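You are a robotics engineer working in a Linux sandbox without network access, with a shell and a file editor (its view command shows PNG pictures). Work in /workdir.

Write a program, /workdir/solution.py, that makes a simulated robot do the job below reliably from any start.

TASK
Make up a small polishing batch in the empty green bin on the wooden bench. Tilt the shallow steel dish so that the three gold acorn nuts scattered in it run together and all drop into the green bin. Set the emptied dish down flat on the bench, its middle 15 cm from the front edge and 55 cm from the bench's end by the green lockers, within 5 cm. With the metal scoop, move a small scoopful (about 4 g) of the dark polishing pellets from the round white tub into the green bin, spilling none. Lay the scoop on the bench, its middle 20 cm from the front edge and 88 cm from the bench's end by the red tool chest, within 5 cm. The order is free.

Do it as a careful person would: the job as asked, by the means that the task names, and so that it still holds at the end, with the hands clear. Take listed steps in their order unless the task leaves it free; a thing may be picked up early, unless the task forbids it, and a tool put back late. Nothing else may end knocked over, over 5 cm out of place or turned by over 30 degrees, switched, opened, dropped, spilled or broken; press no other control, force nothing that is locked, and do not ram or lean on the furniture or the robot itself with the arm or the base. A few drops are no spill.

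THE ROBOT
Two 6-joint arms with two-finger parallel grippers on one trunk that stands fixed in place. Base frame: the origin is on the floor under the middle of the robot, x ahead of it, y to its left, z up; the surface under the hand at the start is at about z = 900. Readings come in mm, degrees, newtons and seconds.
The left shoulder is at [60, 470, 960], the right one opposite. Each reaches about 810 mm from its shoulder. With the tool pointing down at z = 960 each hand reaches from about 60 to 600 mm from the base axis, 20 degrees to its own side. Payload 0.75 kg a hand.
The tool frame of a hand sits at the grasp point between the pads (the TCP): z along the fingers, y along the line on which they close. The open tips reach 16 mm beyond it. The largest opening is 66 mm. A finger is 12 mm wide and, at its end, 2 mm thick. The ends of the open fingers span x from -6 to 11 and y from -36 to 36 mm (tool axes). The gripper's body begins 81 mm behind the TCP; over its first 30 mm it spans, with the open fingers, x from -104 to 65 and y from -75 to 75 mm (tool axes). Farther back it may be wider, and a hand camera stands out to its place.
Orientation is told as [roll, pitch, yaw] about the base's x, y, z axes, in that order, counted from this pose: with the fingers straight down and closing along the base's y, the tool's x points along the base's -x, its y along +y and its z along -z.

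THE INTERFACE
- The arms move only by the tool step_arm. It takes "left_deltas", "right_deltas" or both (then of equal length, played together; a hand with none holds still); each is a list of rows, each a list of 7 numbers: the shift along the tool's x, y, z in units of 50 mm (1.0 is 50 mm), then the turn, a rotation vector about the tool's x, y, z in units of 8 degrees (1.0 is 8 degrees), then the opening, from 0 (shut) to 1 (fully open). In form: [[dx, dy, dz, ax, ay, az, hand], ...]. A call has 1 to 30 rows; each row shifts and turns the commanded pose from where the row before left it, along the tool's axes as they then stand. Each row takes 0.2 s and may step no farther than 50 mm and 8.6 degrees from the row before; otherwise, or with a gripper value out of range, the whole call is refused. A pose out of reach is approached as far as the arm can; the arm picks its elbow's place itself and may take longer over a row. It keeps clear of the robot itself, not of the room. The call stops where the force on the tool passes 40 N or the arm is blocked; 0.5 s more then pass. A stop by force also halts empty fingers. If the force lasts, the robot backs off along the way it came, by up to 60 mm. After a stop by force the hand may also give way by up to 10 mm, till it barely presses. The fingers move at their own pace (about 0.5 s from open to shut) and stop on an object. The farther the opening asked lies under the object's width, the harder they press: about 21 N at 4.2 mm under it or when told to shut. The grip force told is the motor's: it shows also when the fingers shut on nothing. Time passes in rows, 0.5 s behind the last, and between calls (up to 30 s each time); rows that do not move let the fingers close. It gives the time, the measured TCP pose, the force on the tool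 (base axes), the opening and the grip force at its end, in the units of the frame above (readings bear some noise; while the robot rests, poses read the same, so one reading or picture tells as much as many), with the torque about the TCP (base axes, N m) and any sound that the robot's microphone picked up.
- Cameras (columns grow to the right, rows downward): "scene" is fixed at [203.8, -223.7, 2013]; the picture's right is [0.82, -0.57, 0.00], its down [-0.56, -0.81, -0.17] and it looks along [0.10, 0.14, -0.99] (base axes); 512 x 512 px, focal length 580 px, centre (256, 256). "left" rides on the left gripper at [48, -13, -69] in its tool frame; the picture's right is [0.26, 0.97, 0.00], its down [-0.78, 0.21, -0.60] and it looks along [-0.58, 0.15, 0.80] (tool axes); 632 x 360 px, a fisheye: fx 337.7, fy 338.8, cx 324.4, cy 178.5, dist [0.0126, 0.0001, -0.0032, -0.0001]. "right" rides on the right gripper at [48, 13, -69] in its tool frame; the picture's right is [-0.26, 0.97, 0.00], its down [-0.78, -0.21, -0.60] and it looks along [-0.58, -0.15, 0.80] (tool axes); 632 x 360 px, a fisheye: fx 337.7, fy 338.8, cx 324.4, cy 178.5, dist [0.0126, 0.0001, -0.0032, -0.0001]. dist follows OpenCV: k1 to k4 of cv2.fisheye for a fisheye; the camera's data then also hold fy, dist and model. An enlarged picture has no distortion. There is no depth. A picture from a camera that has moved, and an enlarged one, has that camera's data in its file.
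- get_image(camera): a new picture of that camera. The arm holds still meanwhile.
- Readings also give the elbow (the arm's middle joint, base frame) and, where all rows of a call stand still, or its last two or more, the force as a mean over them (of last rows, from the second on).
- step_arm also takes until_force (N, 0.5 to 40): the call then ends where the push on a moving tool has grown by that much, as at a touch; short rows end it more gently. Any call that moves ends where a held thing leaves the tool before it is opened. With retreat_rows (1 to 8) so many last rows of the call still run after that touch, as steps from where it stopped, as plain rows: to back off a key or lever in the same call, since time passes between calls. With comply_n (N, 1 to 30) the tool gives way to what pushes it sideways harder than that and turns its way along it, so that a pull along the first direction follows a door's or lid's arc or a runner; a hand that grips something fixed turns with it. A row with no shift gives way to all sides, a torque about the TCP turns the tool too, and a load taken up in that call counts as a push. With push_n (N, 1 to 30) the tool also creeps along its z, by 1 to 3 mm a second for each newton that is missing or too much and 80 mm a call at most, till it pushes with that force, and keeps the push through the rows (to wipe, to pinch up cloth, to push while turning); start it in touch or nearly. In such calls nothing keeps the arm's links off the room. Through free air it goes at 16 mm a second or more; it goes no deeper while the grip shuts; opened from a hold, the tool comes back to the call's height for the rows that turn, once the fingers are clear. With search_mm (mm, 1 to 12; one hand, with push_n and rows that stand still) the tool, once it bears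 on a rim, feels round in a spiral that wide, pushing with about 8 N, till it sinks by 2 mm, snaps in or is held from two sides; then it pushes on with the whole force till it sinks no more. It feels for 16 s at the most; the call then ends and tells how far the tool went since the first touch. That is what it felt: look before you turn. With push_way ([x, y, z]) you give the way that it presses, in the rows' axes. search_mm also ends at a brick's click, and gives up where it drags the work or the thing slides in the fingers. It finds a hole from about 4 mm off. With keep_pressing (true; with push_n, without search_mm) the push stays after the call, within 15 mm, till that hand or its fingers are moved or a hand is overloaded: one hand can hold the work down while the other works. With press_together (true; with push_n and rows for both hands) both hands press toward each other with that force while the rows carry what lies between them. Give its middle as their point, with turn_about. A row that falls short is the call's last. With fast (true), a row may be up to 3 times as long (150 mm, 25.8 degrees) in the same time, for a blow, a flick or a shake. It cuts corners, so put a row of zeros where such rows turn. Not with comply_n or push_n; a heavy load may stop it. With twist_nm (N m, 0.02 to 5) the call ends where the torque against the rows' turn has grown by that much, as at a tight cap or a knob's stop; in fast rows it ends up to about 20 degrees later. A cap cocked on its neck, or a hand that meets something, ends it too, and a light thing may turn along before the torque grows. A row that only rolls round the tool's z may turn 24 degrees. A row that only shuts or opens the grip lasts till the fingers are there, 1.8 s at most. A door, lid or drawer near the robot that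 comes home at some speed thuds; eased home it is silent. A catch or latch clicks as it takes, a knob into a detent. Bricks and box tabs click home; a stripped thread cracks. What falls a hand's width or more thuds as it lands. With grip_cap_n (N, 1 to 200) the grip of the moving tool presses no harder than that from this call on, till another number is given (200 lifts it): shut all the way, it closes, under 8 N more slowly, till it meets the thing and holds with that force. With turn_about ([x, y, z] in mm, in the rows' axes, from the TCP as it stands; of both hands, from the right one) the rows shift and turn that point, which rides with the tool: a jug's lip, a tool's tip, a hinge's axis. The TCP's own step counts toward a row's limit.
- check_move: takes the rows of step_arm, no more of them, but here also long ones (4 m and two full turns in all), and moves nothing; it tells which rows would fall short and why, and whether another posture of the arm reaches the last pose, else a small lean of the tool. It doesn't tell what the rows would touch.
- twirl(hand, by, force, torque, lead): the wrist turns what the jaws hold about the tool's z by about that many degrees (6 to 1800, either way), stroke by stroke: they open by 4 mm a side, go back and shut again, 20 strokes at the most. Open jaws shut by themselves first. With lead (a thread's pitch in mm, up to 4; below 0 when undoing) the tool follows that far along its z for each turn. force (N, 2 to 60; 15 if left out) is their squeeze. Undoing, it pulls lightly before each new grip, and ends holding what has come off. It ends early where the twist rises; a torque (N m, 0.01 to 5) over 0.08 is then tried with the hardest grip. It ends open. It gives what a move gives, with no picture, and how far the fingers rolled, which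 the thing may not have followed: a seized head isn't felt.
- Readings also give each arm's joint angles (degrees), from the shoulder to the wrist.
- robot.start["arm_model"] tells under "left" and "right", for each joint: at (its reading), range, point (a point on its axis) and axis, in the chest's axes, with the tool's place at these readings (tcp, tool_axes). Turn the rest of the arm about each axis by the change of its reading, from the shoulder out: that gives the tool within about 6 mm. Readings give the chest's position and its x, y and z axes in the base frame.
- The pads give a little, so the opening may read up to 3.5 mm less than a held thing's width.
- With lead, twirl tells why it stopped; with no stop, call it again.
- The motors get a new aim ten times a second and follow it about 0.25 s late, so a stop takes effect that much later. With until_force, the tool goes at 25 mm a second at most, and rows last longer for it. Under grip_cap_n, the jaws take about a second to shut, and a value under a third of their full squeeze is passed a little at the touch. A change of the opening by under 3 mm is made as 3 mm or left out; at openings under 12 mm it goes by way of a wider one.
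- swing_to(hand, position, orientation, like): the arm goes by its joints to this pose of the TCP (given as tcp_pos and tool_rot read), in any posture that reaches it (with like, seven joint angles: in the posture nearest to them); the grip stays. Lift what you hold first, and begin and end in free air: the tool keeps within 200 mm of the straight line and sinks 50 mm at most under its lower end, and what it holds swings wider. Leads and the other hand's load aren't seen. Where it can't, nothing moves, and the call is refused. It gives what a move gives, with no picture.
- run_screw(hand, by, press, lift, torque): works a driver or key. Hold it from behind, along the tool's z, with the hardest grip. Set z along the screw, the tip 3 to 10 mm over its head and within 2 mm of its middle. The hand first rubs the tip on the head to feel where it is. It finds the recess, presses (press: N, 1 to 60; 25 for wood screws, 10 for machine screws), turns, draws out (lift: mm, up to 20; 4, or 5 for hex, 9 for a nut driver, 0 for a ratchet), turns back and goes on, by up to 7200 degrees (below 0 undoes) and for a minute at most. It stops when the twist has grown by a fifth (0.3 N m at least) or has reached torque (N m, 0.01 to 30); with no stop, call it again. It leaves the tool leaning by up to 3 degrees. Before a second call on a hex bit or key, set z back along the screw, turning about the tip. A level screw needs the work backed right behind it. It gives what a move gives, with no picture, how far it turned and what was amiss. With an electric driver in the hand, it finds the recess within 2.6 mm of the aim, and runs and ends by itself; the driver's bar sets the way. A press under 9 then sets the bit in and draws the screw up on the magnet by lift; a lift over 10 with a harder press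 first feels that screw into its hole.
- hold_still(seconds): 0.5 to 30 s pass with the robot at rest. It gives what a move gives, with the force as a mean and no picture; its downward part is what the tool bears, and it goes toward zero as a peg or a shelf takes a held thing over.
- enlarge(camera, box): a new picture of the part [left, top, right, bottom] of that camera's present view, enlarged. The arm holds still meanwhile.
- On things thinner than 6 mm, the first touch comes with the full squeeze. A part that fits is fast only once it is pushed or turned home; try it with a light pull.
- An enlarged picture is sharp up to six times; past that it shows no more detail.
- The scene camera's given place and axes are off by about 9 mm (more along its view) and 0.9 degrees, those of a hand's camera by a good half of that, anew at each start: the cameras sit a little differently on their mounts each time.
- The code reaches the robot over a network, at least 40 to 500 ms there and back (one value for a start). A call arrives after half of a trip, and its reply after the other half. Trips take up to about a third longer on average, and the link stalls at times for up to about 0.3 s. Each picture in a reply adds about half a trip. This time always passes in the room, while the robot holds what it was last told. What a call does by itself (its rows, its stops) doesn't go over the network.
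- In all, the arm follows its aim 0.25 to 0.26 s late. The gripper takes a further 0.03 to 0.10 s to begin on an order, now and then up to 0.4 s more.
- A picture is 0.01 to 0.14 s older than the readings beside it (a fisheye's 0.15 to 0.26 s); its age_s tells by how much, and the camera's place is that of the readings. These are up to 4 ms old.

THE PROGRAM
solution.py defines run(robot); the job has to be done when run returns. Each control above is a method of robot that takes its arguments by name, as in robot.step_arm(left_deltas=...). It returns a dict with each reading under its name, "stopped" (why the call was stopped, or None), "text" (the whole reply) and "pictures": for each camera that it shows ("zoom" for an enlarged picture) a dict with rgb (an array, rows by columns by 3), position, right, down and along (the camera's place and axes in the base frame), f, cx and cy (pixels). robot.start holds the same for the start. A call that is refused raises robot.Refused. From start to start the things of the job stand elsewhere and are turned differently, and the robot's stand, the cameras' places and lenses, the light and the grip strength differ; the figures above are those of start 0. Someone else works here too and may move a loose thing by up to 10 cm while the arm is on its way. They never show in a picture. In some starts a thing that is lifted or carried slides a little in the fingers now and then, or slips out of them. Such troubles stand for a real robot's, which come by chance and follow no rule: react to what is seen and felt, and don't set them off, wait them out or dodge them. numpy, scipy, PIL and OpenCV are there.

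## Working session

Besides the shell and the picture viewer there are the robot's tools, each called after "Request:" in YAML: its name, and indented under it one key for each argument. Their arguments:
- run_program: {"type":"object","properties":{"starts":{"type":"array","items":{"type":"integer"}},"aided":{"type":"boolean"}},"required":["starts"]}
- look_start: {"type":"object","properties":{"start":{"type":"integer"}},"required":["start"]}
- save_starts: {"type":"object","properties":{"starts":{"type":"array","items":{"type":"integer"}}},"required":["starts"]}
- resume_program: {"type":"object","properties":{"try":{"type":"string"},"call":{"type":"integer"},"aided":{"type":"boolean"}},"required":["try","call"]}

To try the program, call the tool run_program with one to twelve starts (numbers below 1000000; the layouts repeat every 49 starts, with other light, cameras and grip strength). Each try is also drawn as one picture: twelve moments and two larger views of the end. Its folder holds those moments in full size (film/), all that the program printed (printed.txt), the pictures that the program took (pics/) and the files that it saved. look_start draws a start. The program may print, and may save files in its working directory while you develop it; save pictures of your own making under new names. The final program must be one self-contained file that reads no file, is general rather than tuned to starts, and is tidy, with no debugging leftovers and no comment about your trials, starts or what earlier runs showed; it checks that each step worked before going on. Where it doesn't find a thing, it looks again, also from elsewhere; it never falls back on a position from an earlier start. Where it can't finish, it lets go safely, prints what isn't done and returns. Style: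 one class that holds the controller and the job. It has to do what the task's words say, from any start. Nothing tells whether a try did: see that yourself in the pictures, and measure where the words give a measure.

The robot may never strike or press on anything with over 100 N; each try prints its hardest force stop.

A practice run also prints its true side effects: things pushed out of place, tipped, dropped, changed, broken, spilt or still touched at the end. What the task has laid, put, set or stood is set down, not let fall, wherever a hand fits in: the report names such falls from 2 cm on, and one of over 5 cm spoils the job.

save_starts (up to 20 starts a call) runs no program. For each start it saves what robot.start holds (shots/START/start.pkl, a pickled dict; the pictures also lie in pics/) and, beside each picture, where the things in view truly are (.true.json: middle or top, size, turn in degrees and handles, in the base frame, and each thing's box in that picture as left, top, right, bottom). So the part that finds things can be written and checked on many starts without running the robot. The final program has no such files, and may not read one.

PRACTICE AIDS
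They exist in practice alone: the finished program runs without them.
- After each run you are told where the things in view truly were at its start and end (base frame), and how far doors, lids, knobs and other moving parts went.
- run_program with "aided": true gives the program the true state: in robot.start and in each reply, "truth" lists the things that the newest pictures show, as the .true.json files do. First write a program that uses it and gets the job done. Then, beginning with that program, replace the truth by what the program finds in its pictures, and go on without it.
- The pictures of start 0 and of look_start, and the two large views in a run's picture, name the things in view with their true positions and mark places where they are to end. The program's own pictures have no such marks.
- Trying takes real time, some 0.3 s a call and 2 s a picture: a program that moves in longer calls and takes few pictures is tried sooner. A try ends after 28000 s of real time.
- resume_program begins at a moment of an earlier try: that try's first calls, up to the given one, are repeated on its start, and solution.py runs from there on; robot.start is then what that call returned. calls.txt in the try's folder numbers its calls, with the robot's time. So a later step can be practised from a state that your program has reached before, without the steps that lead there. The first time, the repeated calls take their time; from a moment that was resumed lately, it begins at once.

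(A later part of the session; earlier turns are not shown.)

View /workdir/dev/m2.png

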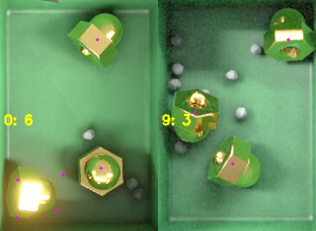

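View /workdir/dev/m.png

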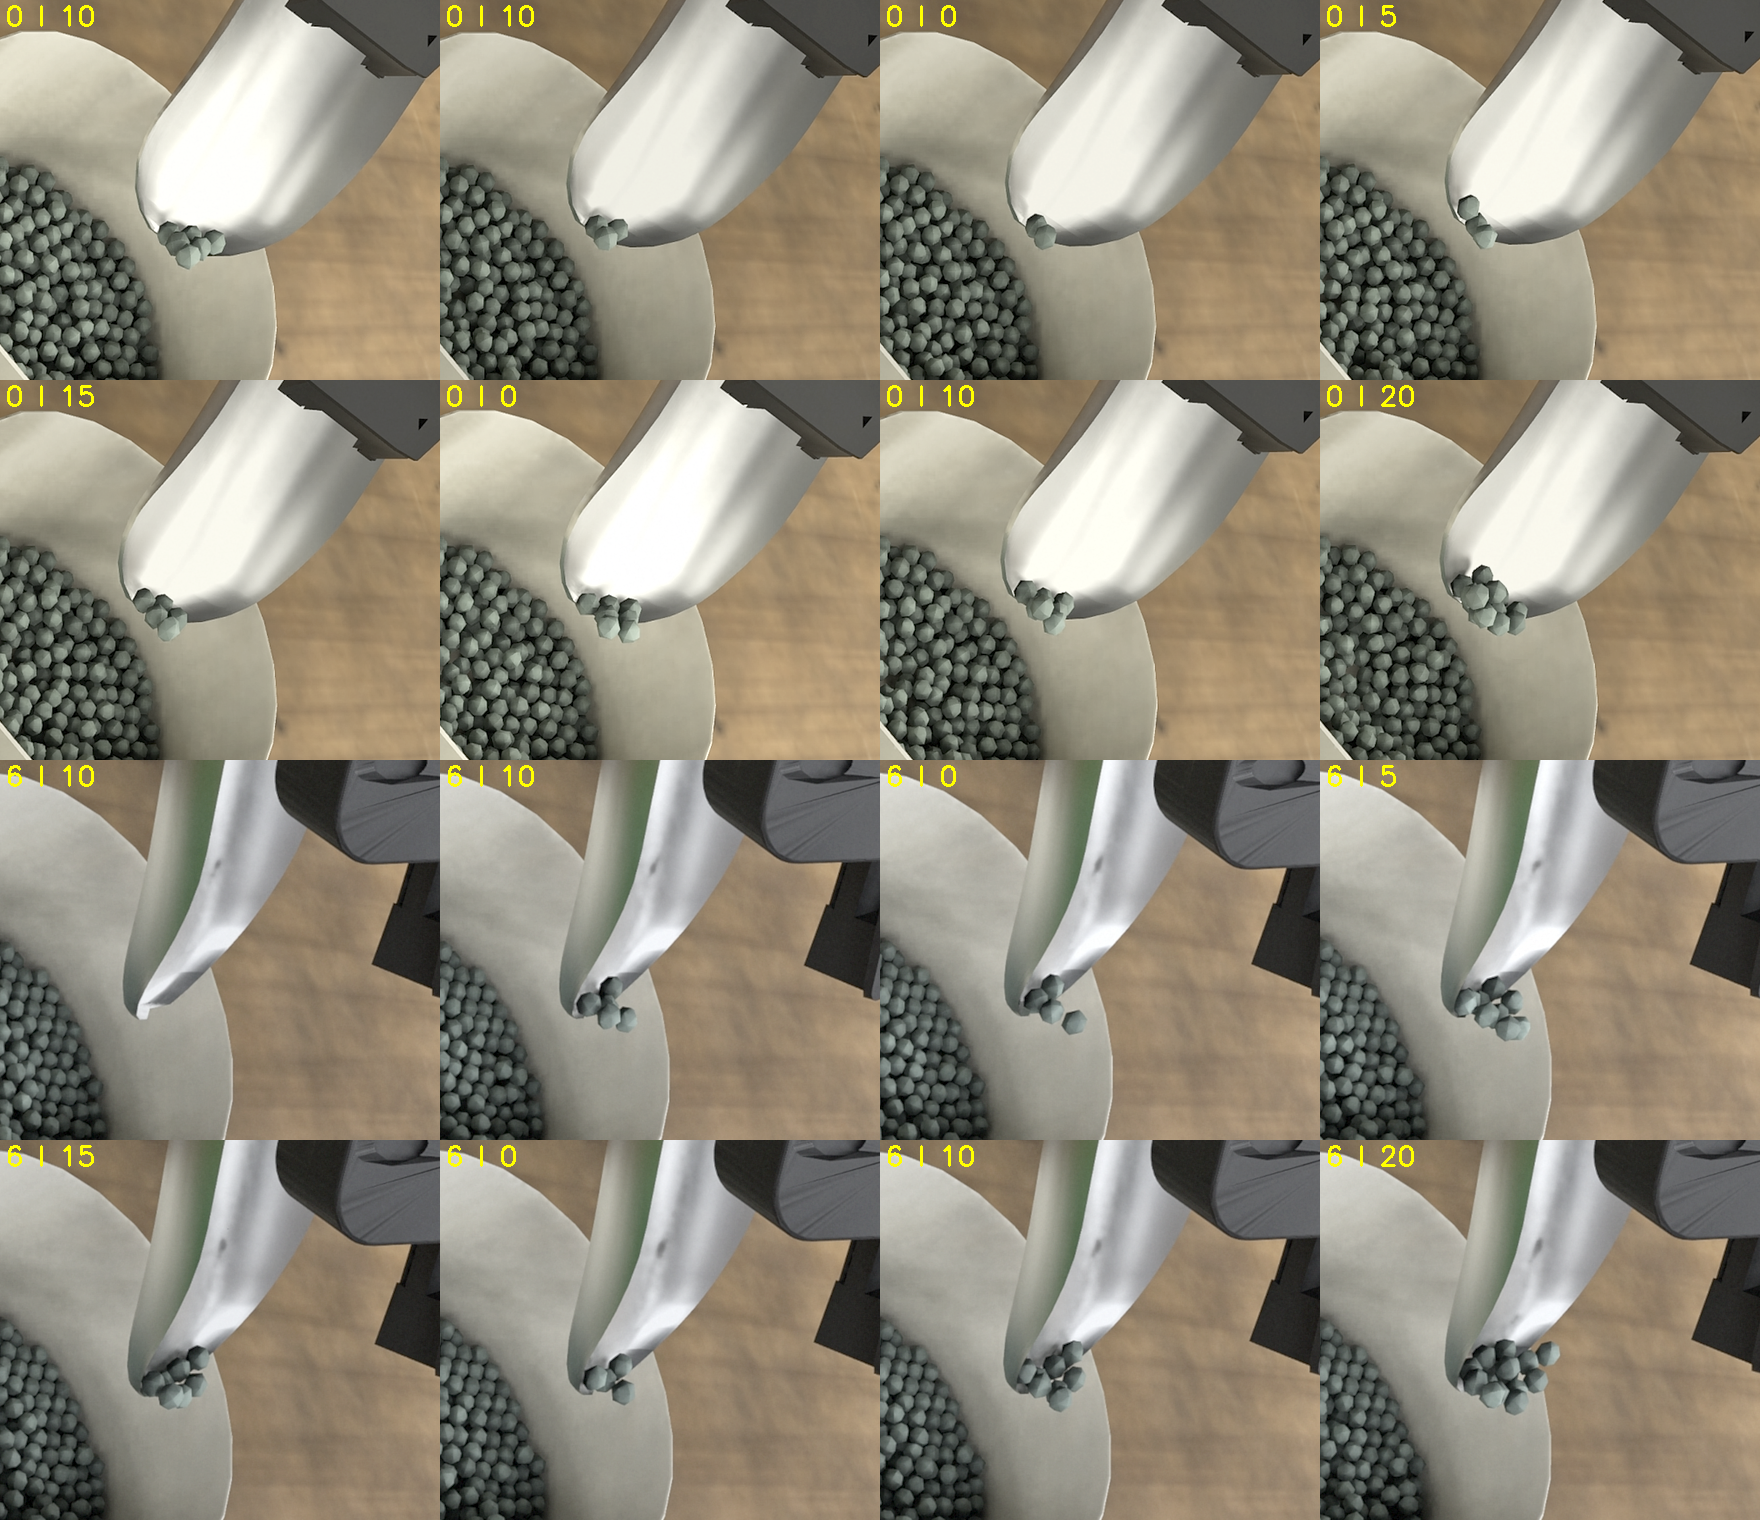

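```bash
cd /workdir; ls; ls src; wc -l src/*.py; cat src/build.sh; ls dev | tr '\n' ' '
```

```text
__pycache__
dev
pics
runs
shots
solution.py
src
start0
a_geom.py
a_shapes.py
b_vision.py
build.sh
c_core.py
c_pick.py
c_work.py
harness.py
old
x10.py
x11.py
  125 src/a_geom.py
   73 src/a_shapes.py
  260 src/b_vision.py
  291 src/c_core.py
  188 src/c_pick.py
  123 src/c_work.py
   24 src/harness.py
   16 src/x10.py
   17 src/x11.py
 1117 total
#!/bin/bash
cd /workdir/src; cat a_geom.py a_shapes.py b_vision.py c_*.py > ../dev/lib.py
cat ../dev/lib.py harness.py "$@" > ../solution.py; python3 -m py_compile ../solution.py
base.py cal.pkl cams.pkl cnt.pkl cnt_data.py dig.py dv.py e1.py e2.py e3.py e4.py e5.py e6.py e7.py e8.py e9.py f1.py f2.py far.pkl fit_data.py hands.png hov.pkl j1.py k1.py k10.py k11.py k2.py k3.py k4.py k5.py k6.py k7.py k8.py k9.py lag.py lay.py lib.py m.png m2.png m3.png mk.py mont.py mot.py off.py p1.py p2.py p3.py p4.py p5.py p6.py p7.py p8.py pnp.py r1.py r10.py r11.py r12.py r13.py r14.py r15.py r16.py r17.py r18.py r19.py r2.py r20.py r21.py r22.py r23.py r24.py r25.py r26.py r27.py r28.py r29.py r3.py r30.py r31.py r32.py r4.py r5.py r6.py r7.py r8.py r9.py replay.py rp.py s1.py s2.py s3.py s4.py shape.pkl sheet0.png sheet1.png sheet2.png sheet3.png sheet4.png tab.py tab2.py tab3.py trail_026_start9.pkl trail_029_start16.pkl trail_029_start24.pkl trail_029_start33.pkl trail_029_start6.pkl trail_029_start7.pkl vis.py viz.py 
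```

```bash
cd /workdir/src; cat a_geom.py a_shapes.py
```

```text
"""Make up a polishing batch: a scoopful of pellets and three nuts go into the green bin.

The cameras and the arms' joints are first calibrated against the grain of the bench top. Things are
then found by fitting their outlines to the pictures, and are looked at again before each contact.
Lengths are in mm and angles in degrees; a pose is a pair (position, rotation matrix) in the base frame.
"""
from itertools import product
from types import SimpleNamespace

import cv2
import numpy as np
from scipy.optimize import least_squares, minimize
from scipy.spatial.transform import Rotation

BENCH, CLUTTER_TOP = 900.0, 1040.0
UP = np.array([0.0, 0.0, 1.0])
DOWN = np.diag([-1.0, 1.0, -1.0])  # the tool pointing straight down

# The arms. Joint values are (yaw, shoulder, elbow, roll, pitch, twist); postures are the right arm's.
SHOULDER = {"left": np.array([60.0, 470.0, 960.0]), "right": np.array([60.0, -470.0, 960.0])}
MIRROR = {"left": np.array([-1, 1, 1, -1, 1, -1]), "right": np.ones(6)}
UPPER_ARM, FOREARM, HAND, CRANK = 305.9, 300.0, 200.0, 11.3
JOINT_LOW = np.array([-170, -100, 10, -170, 12, -170])
JOINT_HIGH = np.array([170, 68, 165, 170, 124, 170])
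FRICTION_LOW = np.array([-0.25, -1.2, -0.6, -0.3, -0.5, -0.25])  # how far each joint trails its aim
FRICTION_HIGH = np.array([0.25, 0.35, 0.6, 0.3, 0.5, 0.25])
PARKED = np.array([-55, -30, 85, 0, 110, 0])
CALIBRATION_POSTURES = np.array([[-15, -10, 100, 35, 95, -35], [55, -15, 105, -50, 90, -115],
                                 [45, -10, 90, -45, 95, 10], [50, -5, 92, -20, 95, 110],
                                 [-35, -40, 120, 40, 80, 115], [-20, 22, 60, 55, 115, 95]])
END_POSTURE = {"left": np.array([-10, -3, 64, -16, 113, 65]), "right": np.array([-42, 10, 48, -18, 98, 32])}
GRIPPER = np.array([[x, y, z] for x in (-104, -50, 0, 65) for y in (-28, 28) for z in (-81, -125)]
                   + [[x, y, z] for x in (-30, 35) for y in (-55, 55) for z in (-81, -111)]
                   + [[x, y, z] for x in (-40, 40) for y in (-40, 40) for z in (-160, -230)], float)

# A flat map of the bench's front part.
CELL = 2.0
MAP = np.stack(np.meshgrid(np.arange(150, 850, CELL), np.arange(-800, 800, CELL), [BENCH], indexing="ij"),
               -1)[:, :, 0]


def spin(vector):
    return Rotation.from_rotvec(np.radians(vector)).as_matrix()


def spin_of(rotation):
    return np.degrees(Rotation.from_matrix(rotation).as_rotvec())


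def rx(angle):
    c, s = np.cos(np.radians(angle)), np.sin(np.radians(angle))
    return np.array([[1, 0, 0], [0, c, -s], [0, s, c]])


def ry(angle):
    c, s = np.cos(np.radians(angle)), np.sin(np.radians(angle))
    return np.array([[c, 0, s], [0, 1, 0], [-s, 0, c]])


def rz(angle):
    c, s = np.cos(np.radians(angle)), np.sin(np.radians(angle))
    return np.array([[c, -s, 0], [s, c, 0], [0, 0, 1]])


def bearing(vector):
    return np.degrees(np.arctan2(vector[1], vector[0]))


def place(pose, points):
    return pose[0] + np.asarray(points, float) @ pose[1].T


def chain(first, second):
    return place(first, second[0]), first[1] @ second[1]


def inverse(pose):
    return -pose[1].T @ pose[0], pose[1].T


def shifted(pose, shift):
    return pose[0] + shift, pose[1]


def tool_pose(hand, q):
    upper, fore = rz(q[0]) @ ry(q[1] + CRANK), rz(q[0]) @ ry(q[1] + q[2])
    tool = fore @ rz(q[3]) @ ry(q[4]) @ rz(q[5])
    return SHOULDER[hand] + UPPER_ARM * upper[:, 2] + FOREARM * fore[:, 2] + HAND * tool[:, 2], tool


def joints_for(hand, pose):
    wrist = pose[0] - HAND * pose[1][:, 2] - SHOULDER[hand]
    span = np.clip(np.linalg.norm(wrist), 20, UPPER_ARM + FOREARM - 0.01)
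    lean = np.arctan2(np.hypot(*wrist[:2]), wrist[2])
    upper = np.degrees(lean - np.arccos((UPPER_ARM ** 2 + span ** 2 - FOREARM ** 2) / (2 * UPPER_ARM * span)))
    fore = np.degrees(lean + np.arccos((FOREARM ** 2 + span ** 2 - UPPER_ARM ** 2) / (2 * FOREARM * span)))
    m = (rz(bearing(wrist)) @ ry(fore)).T @ pose[1]
    return np.array([bearing(wrist), upper - CRANK, fore - upper + CRANK, bearing(m[:, 2]),
                     np.degrees(np.arccos(np.clip(m[2, 2], -1, 1))), bearing(m[2, :2] * [-1, 1])])


def sweep(start, goal, step=6.0):
    return np.linspace(start, goal, 2 + int(np.abs(goal - start).max() / step))[1:]


def between(poses, step=30.0, swing=6.0):
    """The poses after the first, filled in so that no step is longer or turns farther than given."""
    path = []
    for (p0, r0), (p1, r1) in zip(poses, poses[1:]):
        turn = spin_of(r0.T @ r1)
        count = int(np.ceil(max(np.linalg.norm(p1 - p0) / step, np.linalg.norm(turn) / swing, 1)))
        path += [(p0 + (p1 - p0) * k / count, r0 @ spin(turn * k / count)) for k in range(1, count + 1)]
    return path


def ease(hand, poses):
    """How far the arm stays from its joints' limits and its full length along a way; below zero it falls short."""
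    poses = poses[:1] + between(poses, 40, 12)
    q = np.array([joints_for(hand, pose) for pose in poses])
    if len(q) > 1 and np.abs(np.diff(q, axis=0)).max() > 90:
        return -90.0
    span = max(np.linalg.norm(p - HAND * r[:, 2] - SHOULDER[hand]) for p, r in poses)
    return min((q - JOINT_LOW).min(), (JOINT_HIGH - q).min(), UPPER_ARM + FOREARM - span)


def box(length, width, height):
    along = np.linspace(-0.5, 0.5, 7)
    ring = [(a, b) for a in along for b in along if 0.5 in (abs(a), abs(b))]
    return np.array([[a * length, b * width, z] for a, b in ring for z in (0, height)])


def cone(foot, rim, height):
    return np.array([rz(a) @ [r, 0, z] for a in range(0, 360, 10) for r, z in ((foot, 0), (rim, height))])


def trough(*sections):
    """Points on arcs across the x axis, each given as (x, half the width, height of its ends)."""
    across = np.linspace(-1, 1, 13)
    return np.array([[x, width * np.sin(1.3 * a) / np.sin(1.3), 2 + (height - 2) * (1 - np.cos(1.3 * a)) / 0.73]
                     for x, width, height in sections for a in across])


def rod(height, *sections):
    return np.array([[x, 0, height] + rx(a) @ [0, 0, r] for x, r in sections for a in range(0, 360, 30)])


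# The things as convex parts; each has its origin on the bench under its middle, the scoop its nose at +x.
BOWL = trough((-23, 35.5, 33), (15, 37.7, 33), (53, 38, 33), (70, 37.3, 28), (85, 36, 22), (97, 30.4, 15),
              (105, 20.6, 11), (109.5, 11, 7))
HANDLE = rod(24.7, (-109.5, 7), (-105, 9), (-95, 10), (-75, 9), (-45, 7.2), (-23, 5.7))
SHAPES = {"tub": [cone(74, 84, 80)], "bin": [box(160, 110, 60)], "dish": [box(120, 150, 25)], "scoop": [BOWL, HANDLE]}
# Steel walls mirror the bench, so only what lies within their rim is sure to look like steel.
FACES = {**SHAPES, "dish": [box(120, 150, 25)[1::2]],
         "scoop": [np.vstack([BOWL[::13], BOWL[12::13], BOWL[-13:]]), HANDLE]}
SYMMETRY = {"tub": 1, "bin": 180, "dish": 180, "scoop": 360}

NOSE, SCOOP_AXIS, LIP = np.array([109.0, 0.0, 0.0]), np.array([0.0, 0.0, 37.0]), np.array([-60.0, -75.0, 25.0])

HAND_FOR, OTHER = {"scoop": "right", "dish": "left"}, {"right": "left", "left": "right"}
OPENING = {"scoop": 0.35, "dish": 0.45}
FINGER_TIP = np.array([4.0, 0.0, 16.0])
BEYOND_FINGERS = np.array([0.05, -0.3, 0.95])  # a line of sight in a hand camera's axes
ENOUGH_PELLETS = 7  # a pellet weighs 0.47 g


def scoop_grasp(side, turn, lean):
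    """The tool pinching the bowl's flat back wall beside the handle, where the scoop cannot droop."""
    rotation = rx(-side * lean) @ rz(turn) @ DOWN
    return np.array([-22.0, 18.5 * side, 17.0]) - rotation @ FINGER_TIP, rotation


def dish_grasp(along, lean):
    """The tool pinching the dish's left wall."""
    return np.array([along, 74.0, 23.5]), ry(-lean) @ DOWN


DIGGING_GRASPS = [scoop_grasp(side, -90, lean) for side in (-1, 1) for lean in (0, 12)]
SHIFTING_GRASPS = [scoop_grasp(side, 90, lean) for side in (1, -1) for lean in (0, 12)]
DISH_GRASPS = [dish_grasp(along, lean) for along in (0, -15, 15, -30, 30) for lean in (40, 30)]


def scoop_way(middle, heading, stations):
    """The scoop's poses with its nose at stations (ahead, height, pitch); a positive pitch has the nose down."""
    turns = [rz(heading) @ ry(pitch) for *_, pitch in stations]
    return [(middle + rz(heading) @ [ahead, 0, height] - turn @ NOSE, turn)
            for (ahead, height, _), turn in zip(stations, turns)]


def dish_way(middle, heading, stations):
    """The dish's poses at stations (height of its pouring corner, tilt), with the row of nuts aimed at a middle."""
    way = []
    for height, tilt in stations:
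        facing = rz(heading + (110 - tilt) / 5.5)
        turn = facing @ ry(tilt) @ rz(120)
        way.append((middle + facing @ [-34, -24, height] - turn @ LIP, turn))
    return way
```

```bash
cd /workdir/src; cat b_vision.py
```

```text
def lens(view, angle):
    return angle * (1 + np.polyval([*view.dist[::-1], 0], angle * angle))


def project(view, points, pose=None):
    position, rotation = pose or view.pose
    d = (np.asarray(points, float) - position) @ rotation
    off_axis = np.hypot(d[..., 0], d[..., 1]) + 1e-9
    if view.dist is None:
        scale = 1 / np.maximum(d[..., 2], 1e-3)
    else:
        scale = lens(view, np.arctan2(off_axis, d[..., 2])) / off_axis
    return np.clip(view.centre + view.focal * d[..., :2] * scale[..., None], -3000, 3000)


def rays(view, pixels):
    """Directions in the camera's own axes."""
    m = (np.asarray(pixels, float) - view.centre) / view.focal
    radius = np.linalg.norm(m, axis=-1, keepdims=True) + 1e-9
    angle = np.arctan(radius)
    if view.dist is not None:
        for _ in range(6):
            angle = angle + radius - lens(view, angle)
    return np.concatenate([m / radius * np.sin(angle), np.cos(angle)], -1)


def landing(pose, directions, height=BENCH):
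    d = directions @ pose[1].T
    return pose[0] + d * (height - pose[0][2]) / np.minimum(d[..., 2:], -1e-3)


def sample(view, image, points, pose=None):
    pixels = project(view, points, pose).astype(np.float32).reshape(-1, np.shape(points)[-2], 2)
    return cv2.remap(image.astype(np.float32), pixels, None, cv2.INTER_LINEAR).reshape(np.shape(points)[:-1])


def nudged(pose, change):
    return pose[0] + change[:3], spin(change[3:]) @ pose[1]


def blur(image, sigma):
    return cv2.GaussianBlur(image.astype(np.float32), (0, 0), sigma)


def tones(rgb):
    """Warmth, greenness and lightness of each pixel, on a logarithmic scale."""
    red, green, blue = np.log(blur(rgb, 0.8) + 6).transpose(2, 0, 1)
    return np.dstack([red - blue, green - (red + blue) / 2, (red + green + blue) / 3])


def wood_tone(tone):
    """The commonest brown among the pixels."""
    brown = tone[(np.abs(tone - [0.8, 0.05, 4.7]) < [0.45, 0.12, 0.9]).all(-1)]
    if len(brown) < 500:
        raise RuntimeError("a camera does not see the bench")
    middle = np.median(brown, 0)
    return np.median(brown[(np.abs(brown - middle) < [0.15, 0.07, 0.6]).all(-1)], 0)


def is_wood(view):
    warm, green, light = view.tone.transpose(2, 0, 1)
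    return (np.abs(warm) < 0.2) & (np.abs(green) < 0.07) & (light > -0.9) & (light < 0.5)


def grain(view, pose):
    """The wood's pattern as the view shows it on the map, and where it shows it."""
    wood = cv2.morphologyEx(is_wood(view).astype(np.uint8), cv2.MORPH_CLOSE, np.ones((3, 3)))
    wood = cv2.erode(wood, np.ones((7, 7)), borderValue=0)
    d = MAP - pose[0]
    reach = np.linalg.norm(d, axis=2)
    sharp = (reach ** 2 < -3.5 * d[..., 2] * view.focal[0]) & (d @ pose[1][:, 2] > 0.3 * reach)
    seen = ((sample(view, wood, MAP, pose) > 0.99) & sharp).astype(np.float32)
    light = sample(view, view.tone[..., 2], MAP, pose) * seen
    fine, coarse = (blur(light, sigma) / (blur(seen, sigma) + 1e-4) for sigma in (1.2, 6))
    return np.tanh((fine - coarse) / 0.06) * seen, seen


def match_grain(view, pose, reference, reach, half=22):
    """Pairs of rays of the view and the points of the reference map that show the same grain."""
    def correlate(area, patch):
        return cv2.matchTemplate(area, patch, cv2.TM_CCORR)

    pattern, seen = grain(view, pose)
    n = int(reach / CELL)
    known_pattern, known = (np.pad(image, n) for image in reference)
    here, there = [], []
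    for i in range(0, len(MAP) - 2 * half, half):
        for j in range(0, MAP.shape[1] - 2 * half, half):
            box = np.s_[i:i + 2 * half, j:j + 2 * half]
            wide = np.s_[i:i + 2 * (half + n), j:j + 2 * (half + n)]
            patch, mask = pattern[box], seen[box]
            if mask.mean() < 0.5:
                continue
            power = correlate(known_pattern[wide] ** 2, mask) * correlate(known[wide], patch ** 2)
            shared = np.minimum(1, correlate(known[wide], mask) / (0.4 * mask.size))
            score = correlate(known_pattern[wide], patch) / np.sqrt(np.maximum(power, 1e-3)) * shared
            k, l = np.unravel_index(score.argmax(), score.shape)
            if score[k, l] > 0.5 and 0 < min(k, l) and max(k, l) < 2 * n:
                peak = [0.5 * (a - c) / (a - 2 * b + c - 1e-9)
                        for a, b, c in (score[k - 1:k + 2, l], score[k, l - 1:l + 2])]
                here.append(MAP[box][mask > 0].mean(0))
                there.append(here[-1] + CELL * np.array([k - n + peak[0], l - n + peak[1], 0]))
    return (np.reshape(here, (-1, 3)) - pose[0]) @ pose[1], np.reshape(there, (-1, 3))


def register(view, reference):
    """Those matches of a hand's view with the map that agree on one place of its camera."""
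    def misses(change):
        return (landing(nudged(view.pose, change), directions) - points)[:, :2]

    change, leeway = np.zeros(6), np.array([20, 20, 20, 4, 4, 4])
    for reach, scatter in ((80, 6), (20, 2), (8, 1)):
        directions, points = match_grain(view, nudged(view.pose, change), reference, reach)
        if len(points) < 8:
            return directions[:0], points[:0]
        for scale in (4 * scatter, scatter):
            change = least_squares(lambda x: np.append(misses(x), x / leeway), change, loss="cauchy",
                                   f_scale=scale, x_scale=leeway).x
    good = np.linalg.norm(misses(change), axis=1) < 2.5
    good &= good.mean() > 0.6 and good.sum() >= 8
    return directions[good], points[good]


def ground_at(x, y):
    return np.stack(np.meshgrid(x, y, [BENCH], indexing="ij"), -1)[:, :, 0]


def fill(shape, outlines):
    mask = np.zeros(shape[:2], np.uint8)
    for outline in outlines:
        cv2.fillConvexPoly(mask, cv2.convexHull(np.round(outline * 16).astype(np.int32)), 1, cv2.LINE_8, 4)
    return mask


def silhouette(view, name, pose):
    return fill(view.tone.shape, [project(view, place(pose, part)) for part in SHAPES[name]])


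def contour(view, parts, pose, spacing=4.0):
    """Pixels along the outline of some convex parts in a view, with their outward normals one mm long."""
    hulls = [cv2.convexHull(project(view, place(pose, part)).astype(np.float32))[:, 0] for part in parts]
    pixels_per_mm = view.focal[0] / np.linalg.norm(pose[0] - view.pose[0])
    points, normals = [], []
    for hull in hulls:
        sides = np.roll(hull, -1, 0) - hull
        lengths = np.linalg.norm(sides, axis=1) + 1e-9
        ends = np.cumsum(lengths)
        along = np.linspace(0, ends[-1], 1 + int(ends[-1] / (spacing * pixels_per_mm)), endpoint=False)
        k = np.searchsorted(ends, along, side="right")
        points.append(hull[k] + sides[k] * (1 - (ends[k] - along) / lengths[k])[:, None])
        normals.append(sides[k, ::-1] * [1, -1] / lengths[k, None] * pixels_per_mm)
    points, normals = np.concatenate(points), np.concatenate(normals)
    outer = np.ones(len(points), bool)
    for hull in hulls if len(hulls) > 1 else []:
        sides, offsets = np.roll(hull, -1, 0) - hull, (points + normals)[:, None] - hull
        outer &= (sides[:, 0] * offsets[..., 1] - sides[:, 1] * offsets[..., 0] < 0).any(1)
    return points[outer], normals[outer]


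def flanks(view, evidence, name, pose, depths):
    """The evidence just inside the outline of a thing's face, and just outside that of its body."""
    sides = []
    for parts, sign in ((FACES[name], -1), (SHAPES[name], 1)):
        points, normals = contour(view, parts, pose)
        pixels = points[:, None] + sign * normals[:, None] * np.array(depths)[:, None]
        sides.append(cv2.remap(evidence, pixels.astype(np.float32), None, cv2.INTER_LINEAR).mean(1))
    return sides


def fit_outline(name, sights, pose_of, steps, leeway=None):
    """Vary a thing's pose till its outline parts it best from its ground in all (view, evidence) pairs.

    Gives the pose and the shares of the outline that the pictures confirm and that they deny.
    """
    def cost(x, depths):
        sides = [flanks(*sight, name, pose_of(x), depths) for sight in sights]
        doubt = 0 if leeway is None else 0.02 * np.sum((x / leeway) ** 2)
        return sum(outside.mean() - inside.mean() for inside, outside in sides) + doubt

    x = np.zeros(len(steps))
    for depths, size in (([2, 5, 9, 14], 1.0), ([0.7, 1.5, 3, 5], 0.4), ([0.5, 1, 2], 0.15)):
        simplex = x + np.vstack([0 * x, np.diag(steps)]) * size
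        x = minimize(cost, x, args=(depths,), method="Nelder-Mead",
                     options=dict(initial_simplex=simplex, xatol=0.3 * size, fatol=0.01)).x
    return (pose_of(x), *agreement(name, sights, pose_of(x)))


def agreement(name, sights, pose):
    sides = [flanks(*sight, name, pose, [4, 6]) for sight in sights]
    confirmed = [min(np.mean(inside > 0.3), np.mean(outside < -0.3)) for inside, outside in sides]
    denied = [np.mean(inside < -0.3) for inside, _ in sides]
    return max(confirmed), max(denied)


def candidates(name, sights, count=3):
    """The likeliest poses of a thing anywhere on the map."""
    height = max(part[:, 2].max() for part in SHAPES[name]) / 2
    ground = (MAP + height * UP)[::2, ::2]
    evidence = np.clip(sum(sample(view, image, ground) for view, image in sights), -1, 3)
    headings = np.arange(0, SYMMETRY[name], 8)
    scores = []
    for heading in headings:
        body = fill((71, 71), [(part @ rz(heading).T)[:, 1::-1] / (2 * CELL) + 35 for part in SHAPES[name]])
        rim = cv2.dilate(body, np.ones((9, 9))) - body
        scores.append(cv2.filter2D(evidence, -1, body / body.sum() - rim / rim.sum(),
                                   borderType=cv2.BORDER_CONSTANT))
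    best, turned = np.max(scores, 0), np.argmax(scores, 0)
    poses = []
    for _ in range(count):
        cell = np.unravel_index(best.argmax(), best.shape)
        poses.append((ground[cell] - height * UP, rz(headings[turned[cell]])))
        best[np.linalg.norm(ground - ground[cell], axis=2) < 50] = -9
    return poses


def edge_along(found, seen, coordinates, width):
    """Where along the first axis the share of found among the seen cells rises, or None without a clear rise."""
    found, seen = (np.convolve(cells.sum(1), np.ones(width), "valid") for cells in (found * seen, seen))
    share = np.where(seen > 10 * width, found / np.maximum(seen, 1), np.nan)
    rise = np.nan_to_num(share[width:] - share[:-width])
    k = rise.argmax()
    return coordinates[k + width - 1:k + width + 1].mean() if rise[k] > 0.4 else None


def disc(radius):
    return cv2.getStructuringElement(cv2.MORPH_ELLIPSE, (2 * radius + 1,) * 2)


def floor_of(name, height):
    """A grid with cells of half a mm across the bin or the dish, in its own frame."""
    length, width, _ = SHAPES[name][0].max(0) - 1
    return ground_at(np.arange(-length, length, 0.5), np.arange(-width, width, 0.5)) + (height - BENCH) * UP


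def pellets_in(view, pose):
    """Where pellets lie on the bin's floor: each is a round spot, greyer and lighter than its ground."""
    grid = floor_of("bin", 7)
    red, green, blue = (blur(sample(view, view.rgb[..., k], place(pose, grid)), 1.3) for k in range(3))
    rest = (red + blue) / 2
    grey = (rest - np.percentile(rest / (green + 1), 20) * green) / (green + 2)
    grey, spot = (cv2.morphologyEx(image, cv2.MORPH_OPEN, disc(4)) for image in (grey, grey + np.log(rest + 2) / 4))
    (xx, xy), (_, yy) = map(np.gradient, np.gradient(blur(spot, 3)))
    roundness = -100 * ((xx + yy) / 2 + np.hypot((xx - yy) / 2, xy))
    covered = blur(green - rest, 2) < 0.65 * np.median(green - rest)
    return grid[(roundness == cv2.dilate(roundness, disc(10))) & (roundness > 0.3) & (blur(grey, 2) > 0.15) & covered]


def nuts_in(view, name, pose):
    """Where nuts lie in the bin or the dish; they mirror their surroundings, but with little blue."""
    grid, found = floor_of(name, 18), []
    red, blue = (blur(sample(view, view.rgb[..., k], place(pose, grid)), 1.5) for k in (0, 2))
    warm = np.log((red + 4) / (blue + 4))
    gold = cv2.morphologyEx((warm > np.median(warm) + 0.45).astype(np.float32), cv2.MORPH_CLOSE, disc(6))
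    while True:
        share = cv2.filter2D(gold, -1, disc(28) / disc(28).sum(), borderType=cv2.BORDER_CONSTANT)
        _, best, _, cell = cv2.minMaxLoc(share)
        if best < 0.4:
            return np.reshape(found, (-1, 3))
        found.append(grid[cell[::-1]])
        cv2.circle(gold, cell, 38, 0, -1)
```

```bash
cd /workdir/src; cat c_core.py
```

```text
class Job:
    """The controller of both arms and the job that they do."""

    def __init__(self, robot):
        self.robot = robot
        self.now = robot.start
        self.jaws = {hand: 1.0 for hand in SHOULDER}
        self.lead = {hand: np.zeros(6) for hand in SHOULDER}
        self.zero = {hand: np.zeros(6) for hand in SHOULDER}
        self.mount = {camera: np.zeros(6) for camera in ("scene", *SHOULDER)}
        self.wood, self.wide, self.things, self.held = {}, {}, {}, {}
        self.matches, self.watched, self.pattern, self.clutter = [], [], None, None
        self.front, self.ends = -np.inf, {}

    # ---- moving

    def read_pose(self, hand):
        roll, pitch, yaw = self.now[hand + "_tool_rot"]
        return np.array(self.now[hand + "_tcp_pos"], float), rz(yaw) @ ry(pitch) @ rx(roll) @ DOWN

    def read_joints(self, hand):
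        return joints_for(hand, self.read_pose(hand))

    def joints(self, hand):
        return self.read_joints(hand) + self.zero[hand]

    def pose(self, hand):
        return tool_pose(hand, self.joints(hand))

    def rows(self, hand, path):
        """Rows that ease the joints through a path, each joint aimed ahead by what its friction holds back."""
        q = self.joints(hand)
        aims = [tool_pose(hand, q - self.zero[hand] + self.lead[hand])]
        before_last = [q, *path][-2]
        for goal in [*path[:-1], *(before_last + share * (path[-1] - before_last) for share in (0.55, 0.85, 1))]:
            self.lead[hand] = np.clip(self.lead[hand] + 4 * (goal - q), FRICTION_LOW, FRICTION_HIGH)
            aims.append(tool_pose(hand, goal - self.zero[hand] + self.lead[hand]))
            q = goal
        aims = aims[:1] + between(aims, 48, 8.4)
        steps = [chain(inverse(a), b) for a, b in zip(aims, aims[1:])]
        return [[*(shift / 50).tolist(), *(spin_of(turn) / 8).tolist(), self.jaws[hand]] for shift, turn in steps]

    def play(self, paths, **options):
        """Follow a joint path with each hand named; tells whether they were followed to the end."""
        rows = {hand: self.rows(hand, path) for hand, path in paths.items()}
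        count = max(map(len, rows.values()))
        for hand in rows:
            rows[hand] += [[0.0] * 6 + [self.jaws[hand]]] * (count - len(rows[hand]))
        for first in range(0, count, 30):
            self.now = self.robot.step_arm(**{hand + "_deltas": rows[hand][first:first + 30] for hand in rows},
                                           **options)
            if self.now["stopped"]:
                self.lead.update({hand: np.zeros(6) for hand in rows})
                return False
        return True

    def move(self, hand, *poses, step=30.0, swing=6.0, **options):
        """Take the tool along straight lines through the poses."""
        path = between([self.pose(hand), *poses], step, swing)
        return self.play({hand: [joints_for(hand, pose) for pose in path]}, **options)

    def swing(self, goals):
        """Take each hand named straight to a set of joint values."""
        return self.play({hand: sweep(self.joints(hand), goal) for hand, goal in goals.items()})

    def overhead(self, hand, pose):
        """The pose raised over the clutter, as far as the arm reaches."""
        raised = [shifted(pose, max(height - pose[0][2], 0) * UP) for height in (1110, 1070, 1030)]
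        return next((high for high in raised if ease(hand, [pose, high]) > 3), pose)

    def travel(self, hand, pose):
        """Take the empty hand up, across and down to a pose."""
        if not (self.move(hand, self.overhead(hand, self.pose(hand)))
                and self.swing({hand: joints_for(hand, self.overhead(hand, pose))}) and self.move(hand, pose)):
            raise RuntimeError(f"the {hand} arm was stopped on its way")

    def park(self):
        """Take both hands out of the scene camera's view of the bench."""
        for _ in range(3):
            away = [hand for hand in SHOULDER if np.abs(self.joints(hand) - PARKED * MIRROR[hand]).max() > 10]
            for hand in away:
                if self.pose(hand)[0][2] < 1090:
                    self.move(hand, self.overhead(hand, self.pose(hand)))
            if not away or self.swing({hand: PARKED * MIRROR[hand] for hand in away}):
                return

    def grip(self, hand, opening):
        """Set the jaws and give the width that they come to."""
        self.jaws[hand] = opening
        self.now = self.robot.step_arm(**{hand + "_deltas": [[0.0] * 6 + [opening]] * 2})
        return self.now[hand + "_width"]

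    # ---- seeing

    def camera_pose(self, view, zero, mount):
        if view.camera == "scene":
            return nudged(view.given, mount)
        return chain(tool_pose(view.camera, view.joints + zero), nudged(view.given, mount))

    def correct(self, view):
        view.pose = self.camera_pose(view, self.zero.get(view.camera), self.mount[view.camera])
        return view

    def view_of(self, camera, picture):
        axes = np.transpose([picture["right"], picture["down"], picture["along"]])
        view = SimpleNamespace(camera=camera, rgb=picture["rgb"], tone=tones(picture["rgb"]),
                               given=(np.array(picture["position"], float), Rotation.from_matrix(axes).as_matrix()),
                               focal=np.array([picture["f"], picture.get("fy", picture["f"])]),
                               centre=np.array([picture["cx"], picture["cy"]]),
                               dist=picture["dist"] if picture.get("model") == "fisheye" else None)
        if camera != "scene":
            view.joints = self.read_joints(camera)
            view.given = chain(inverse(self.read_pose(camera)), view.given)
        if camera not in self.wood:
            self.wood[camera] = wood_tone(view.tone)
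        view.tone = view.tone - self.wood[camera]
        return self.correct(view)

    def look(self, camera):
        self.wide[camera] = self.view_of(camera, self.robot.get_image(camera=camera)["pictures"][camera])
        return self.wide[camera]

    def look_at(self, camera, point, radius):
        """An enlarged picture of what lies within a radius of a point."""
        wide = self.wide[camera]
        if camera != "scene":
            wide.joints = self.read_joints(camera)
        self.correct(wide)
        size = np.array(wide.tone.shape[1::-1])
        half = np.minimum(size / size.min() * radius * wide.focal[0] / np.linalg.norm(point - wide.pose[0]), size / 2)
        middle = np.clip(project(wide, point), half, size - half)
        reply = self.robot.enlarge(camera=camera, box=[int(v) for v in (*(middle - half), *(middle + half))])
        return self.view_of(camera, reply["pictures"]["zoom"])

    def map_grain(self):
        self.look("scene")
        tiles = [self.look_at("scene", np.array([480, y, BENCH]), 250) for y in (-480, -160, 160, 480)]
        patterns, seen = np.sum([grain(tile, tile.pose) for tile in tiles], 0)
        self.pattern = (patterns / np.maximum(seen, 1), np.minimum(seen, 1)), tiles[0].pose, self.wide["scene"]

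    def add_matches(self, view):
        reference, mapped_from, _ = self.pattern
        directions, points = register(view, reference)
        if len(points):
            self.matches.append((view, directions, (points - mapped_from[0]) @ mapped_from[1], mapped_from))

    def calibrate(self):
        """Find the joints' zero errors and the cameras' true places that make all matches of grain agree."""
        def misses(x):
            zero, mount = dict(left=x[:6], right=x[6:12]), dict(left=x[12:18], right=x[18:24])
            scene = nudged(self.wide["scene"].given, x[24:])
            gaps = [(landing(self.camera_pose(view, zero[view.camera], mount[view.camera]), directions)
                     - landing(scene, from_above))[:, :2] for view, directions, from_above, _ in self.matches]
            return np.append(np.concatenate(gaps) / 3, x / leeway)

        for hand in SHOULDER:
            if sum(view.camera == hand for view, *_ in self.matches) < 4:
                return False
        leeway = np.array([1.5, 1, 1, 3, 2.5, 2.5] * 2 + [5, 5, 7, 0.6, 0.6, 0.6] * 2 + [8, 8, 14, 0.8, 0.8, 0.8])
        fit = least_squares(misses, np.zeros(30), x_scale=leeway, loss="soft_l1", ftol=1e-4)
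        self.zero = dict(left=fit.x[:6], right=fit.x[6:12])
        self.mount = dict(left=fit.x[12:18], right=fit.x[18:24], scene=fit.x[24:])
        return 3 * np.median(np.abs(fit.fun[:-30])) < 2.5

    def measure_front(self):
        view = self.look("scene")
        front = edge_along(sample(view, is_wood(view), MAP[:150]),
                           sample(view, np.ones(view.tone.shape[:2]), MAP[:150]), MAP[:, 0, 0], 10)
        if front is None:
            raise RuntimeError("the bench's front edge was not found")
        self.front = front

    def measure_end(self, hand):
        """Where the wood ends on a hand's side, if its camera shows that."""
        view, y = self.look(hand), np.sign(SHOULDER[hand][1]) * np.arange(1600, 500, -CELL)
        ground = ground_at(self.front + np.arange(15, 120, CELL), y).transpose(1, 0, 2)
        lit, warm = sample(view, view.tone[..., 2] > -0.9, ground) > 0.99, sample(view, view.tone[..., 0], ground)
        wood = lit & (np.abs(warm) < 0.2)
        return edge_along(np.abs(warm - np.median(warm[wood])) < 0.14, lit, y, 20) if wood.sum() > 500 else None

    def survey(self):
        """Calibrate, and measure where the bench begins and ends."""
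        self.park()
        self.map_grain()
        for shift in ([0, 0, 0, 0, 0, 0], [12, 4, -4, 0, 0, 25], [-12, 8, -8, 0, 0, -25]):
            for posture in CALIBRATION_POSTURES:
                self.swing({hand: (posture + shift) * MIRROR[hand] for hand in SHOULDER})
                for hand in SHOULDER:
                    self.add_matches(self.look(hand))
            if self.calibrate():
                break
        else:
            raise RuntimeError("the cameras could not be calibrated")
        self.park()
        self.measure_front()
        for shift in ([0, 0, 0, 0, 0, 0], [0, 0, 0, 0, -8, 30], [-10, 0, 0, 0, -8, -30]):
            missing = [hand for hand in SHOULDER if self.ends.get(hand) is None]
            if missing:
                self.swing({hand: (END_POSTURE[hand] + shift) * MIRROR[hand] for hand in missing})
                self.ends.update({hand: self.measure_end(hand) for hand in missing})
        self.park()
        if None in self.ends.values():
            raise RuntimeError("the bench's ends were not found")

    def evidence(self, view, name):
        """For each pixel +1 where it looks like the thing, -1 where it is bare bench, and else 0."""
        warm, green, light = view.tone.transpose(2, 0, 1)
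        other = np.clip((-warm - 0.24) / 0.12, -1, 1)
        if name == "bin":
            image = np.where((green > 0.15) | (other < 0), np.clip((green - 0.25) / 0.15, -1, 1), 0)
        else:
            image = np.where((green > 0.3) | (light < -0.95), 0, other)
            image[(warm > 0.15) & (green > 0.08)] = name == "dish"
        image[(light < -0.95) & (image < 0)] = 0
        if name == "tub":
            image[(blur(green, 2) > 0.03) & (green < 0.3) & (other > 0) & (light < -0.3)] = 3
        rows, columns = np.mgrid[:len(image), :image.shape[1]]
        image[landing(view.pose, rays(view, np.dstack([columns, rows])))[..., 0] < self.front + 2] = 0
        for thing in set(self.things) - {name, "bin"} if name in HAND_FOR else ():
            image[(silhouette(view, thing, self.things[thing]) > 0) & (image > 0)] = 0
        for thing in set(self.held) - {name}:
            hidden = silhouette(view, thing, chain(self.pose(HAND_FOR[thing]), self.held[thing]))
            image[cv2.dilate(hidden, disc(8)) > 0] = 0
        return image.astype(np.float32)

    def fit_on_bench(self, name, sights, guess, close=False):
        """Fit a thing's place and heading; from close by also the scoop's height and roll on its round bottom."""
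        def pose_of(x):
            dx, dy, turn, dz, roll = np.pad(x, (0, 5 - len(x)))
            rotation = rz(bearing(guess[1][:, 0]) + turn) @ rx(roll)
            return np.append(guess[0][:2] + [dx, dy], BENCH + dz) + SCOOP_AXIS - rotation @ SCOOP_AXIS, rotation

        sights = [(view, np.minimum(image, 1)) for view, image in sights]
        count = 5 if close else 2 if name == "tub" else 3
        return fit_outline(name, sights, pose_of, [6, 6, 5, 4, 15][:count], np.array([200, 200, 200, 5, 20])[:count])

    def find(self, name, *hands):
        """Look for a thing with the scene camera and the hands' cameras: where it was, then all over the bench."""
        def guesses():
            if name in self.things:
                yield self.things[name]
            view = self.look("scene")
            sights = [(view, self.evidence(view, name))] + from_hands
            fits = [self.fit_on_bench(name, sights, guess) for guess in candidates(name, sights)]
            for pose, *_ in sorted(fits, key=lambda fit: 3 * fit[2] - fit[1])[:2]:
                if self.clutter is None or self.clearance(pose[0][None], *SHAPES) > 10:
                    yield pose

        from_hands = [(view, self.evidence(view, name)) for view in map(self.look, hands)]
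        for guess in guesses():
            view = self.look_at("scene", guess[0], 160)
            pose, confirmed, denied = self.fit_on_bench(name, [(view, self.evidence(view, name))] + from_hands, guess)
            if confirmed > 0.58 and denied < 0.17:
                self.things[name] = pose
                return True
        return False

    def search(self, name):
        """Find a thing with the hands out of the way, if need be with a hand's camera from several places."""
        self.park()
        if not self.find(name):
            hand = "left" if name in ("dish", "bin") else "right"
            found = any(self.swing({hand: posture * MIRROR[hand]}) and self.find(name, hand)
                        for posture in CALIBRATION_POSTURES)
            self.park()
            if not found:
                raise RuntimeError(f"the {name} was not found")
        return self.things[name]

    def map_clutter(self):
        """Note how far each pixel of the scene camera lies from anything on the bench that is not of the job."""
        view = self.look("scene")
        rows, columns = np.mgrid[:len(view.tone), :view.tone.shape[1]]
        taken = ~is_wood(view) & (landing(view.pose, rays(view, np.dstack([columns, rows])))[..., 0] > self.front + 8)
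        for name, pose in self.things.items():
            taken &= cv2.dilate(silhouette(view, name, pose), np.ones((7, 7))) == 0
        taken = cv2.morphologyEx(taken.astype(np.uint8), cv2.MORPH_OPEN, np.ones((4, 4)))
        mm_per_pixel = (view.pose[0][2] - BENCH) / view.focal[0]
        self.clutter = view, cv2.distanceTransform(1 - taken, cv2.DIST_L2, 3) * mm_per_pixel

    def clearance(self, points, *ignored):
        """How far some points stay from the clutter and from the things of the job."""
        view, room = self.clutter
        pixels = np.clip(project(view, points), 0, len(room) - 1).astype(int)
        gaps = [np.maximum(room[pixels[:, 1], pixels[:, 0]], points[:, 2] - CLUTTER_TOP)]
        for name in set(self.things) - set(ignored):
            x, y, z = np.abs(place(inverse(self.things[name]), points)).T
            length, width, height = SHAPES[name][0].max(0)
            across = np.hypot(x, y) - length if name == "tub" else np.maximum(x - length, y - width)
            gaps.append(np.maximum(across, z - height))
        return np.min(gaps)
```

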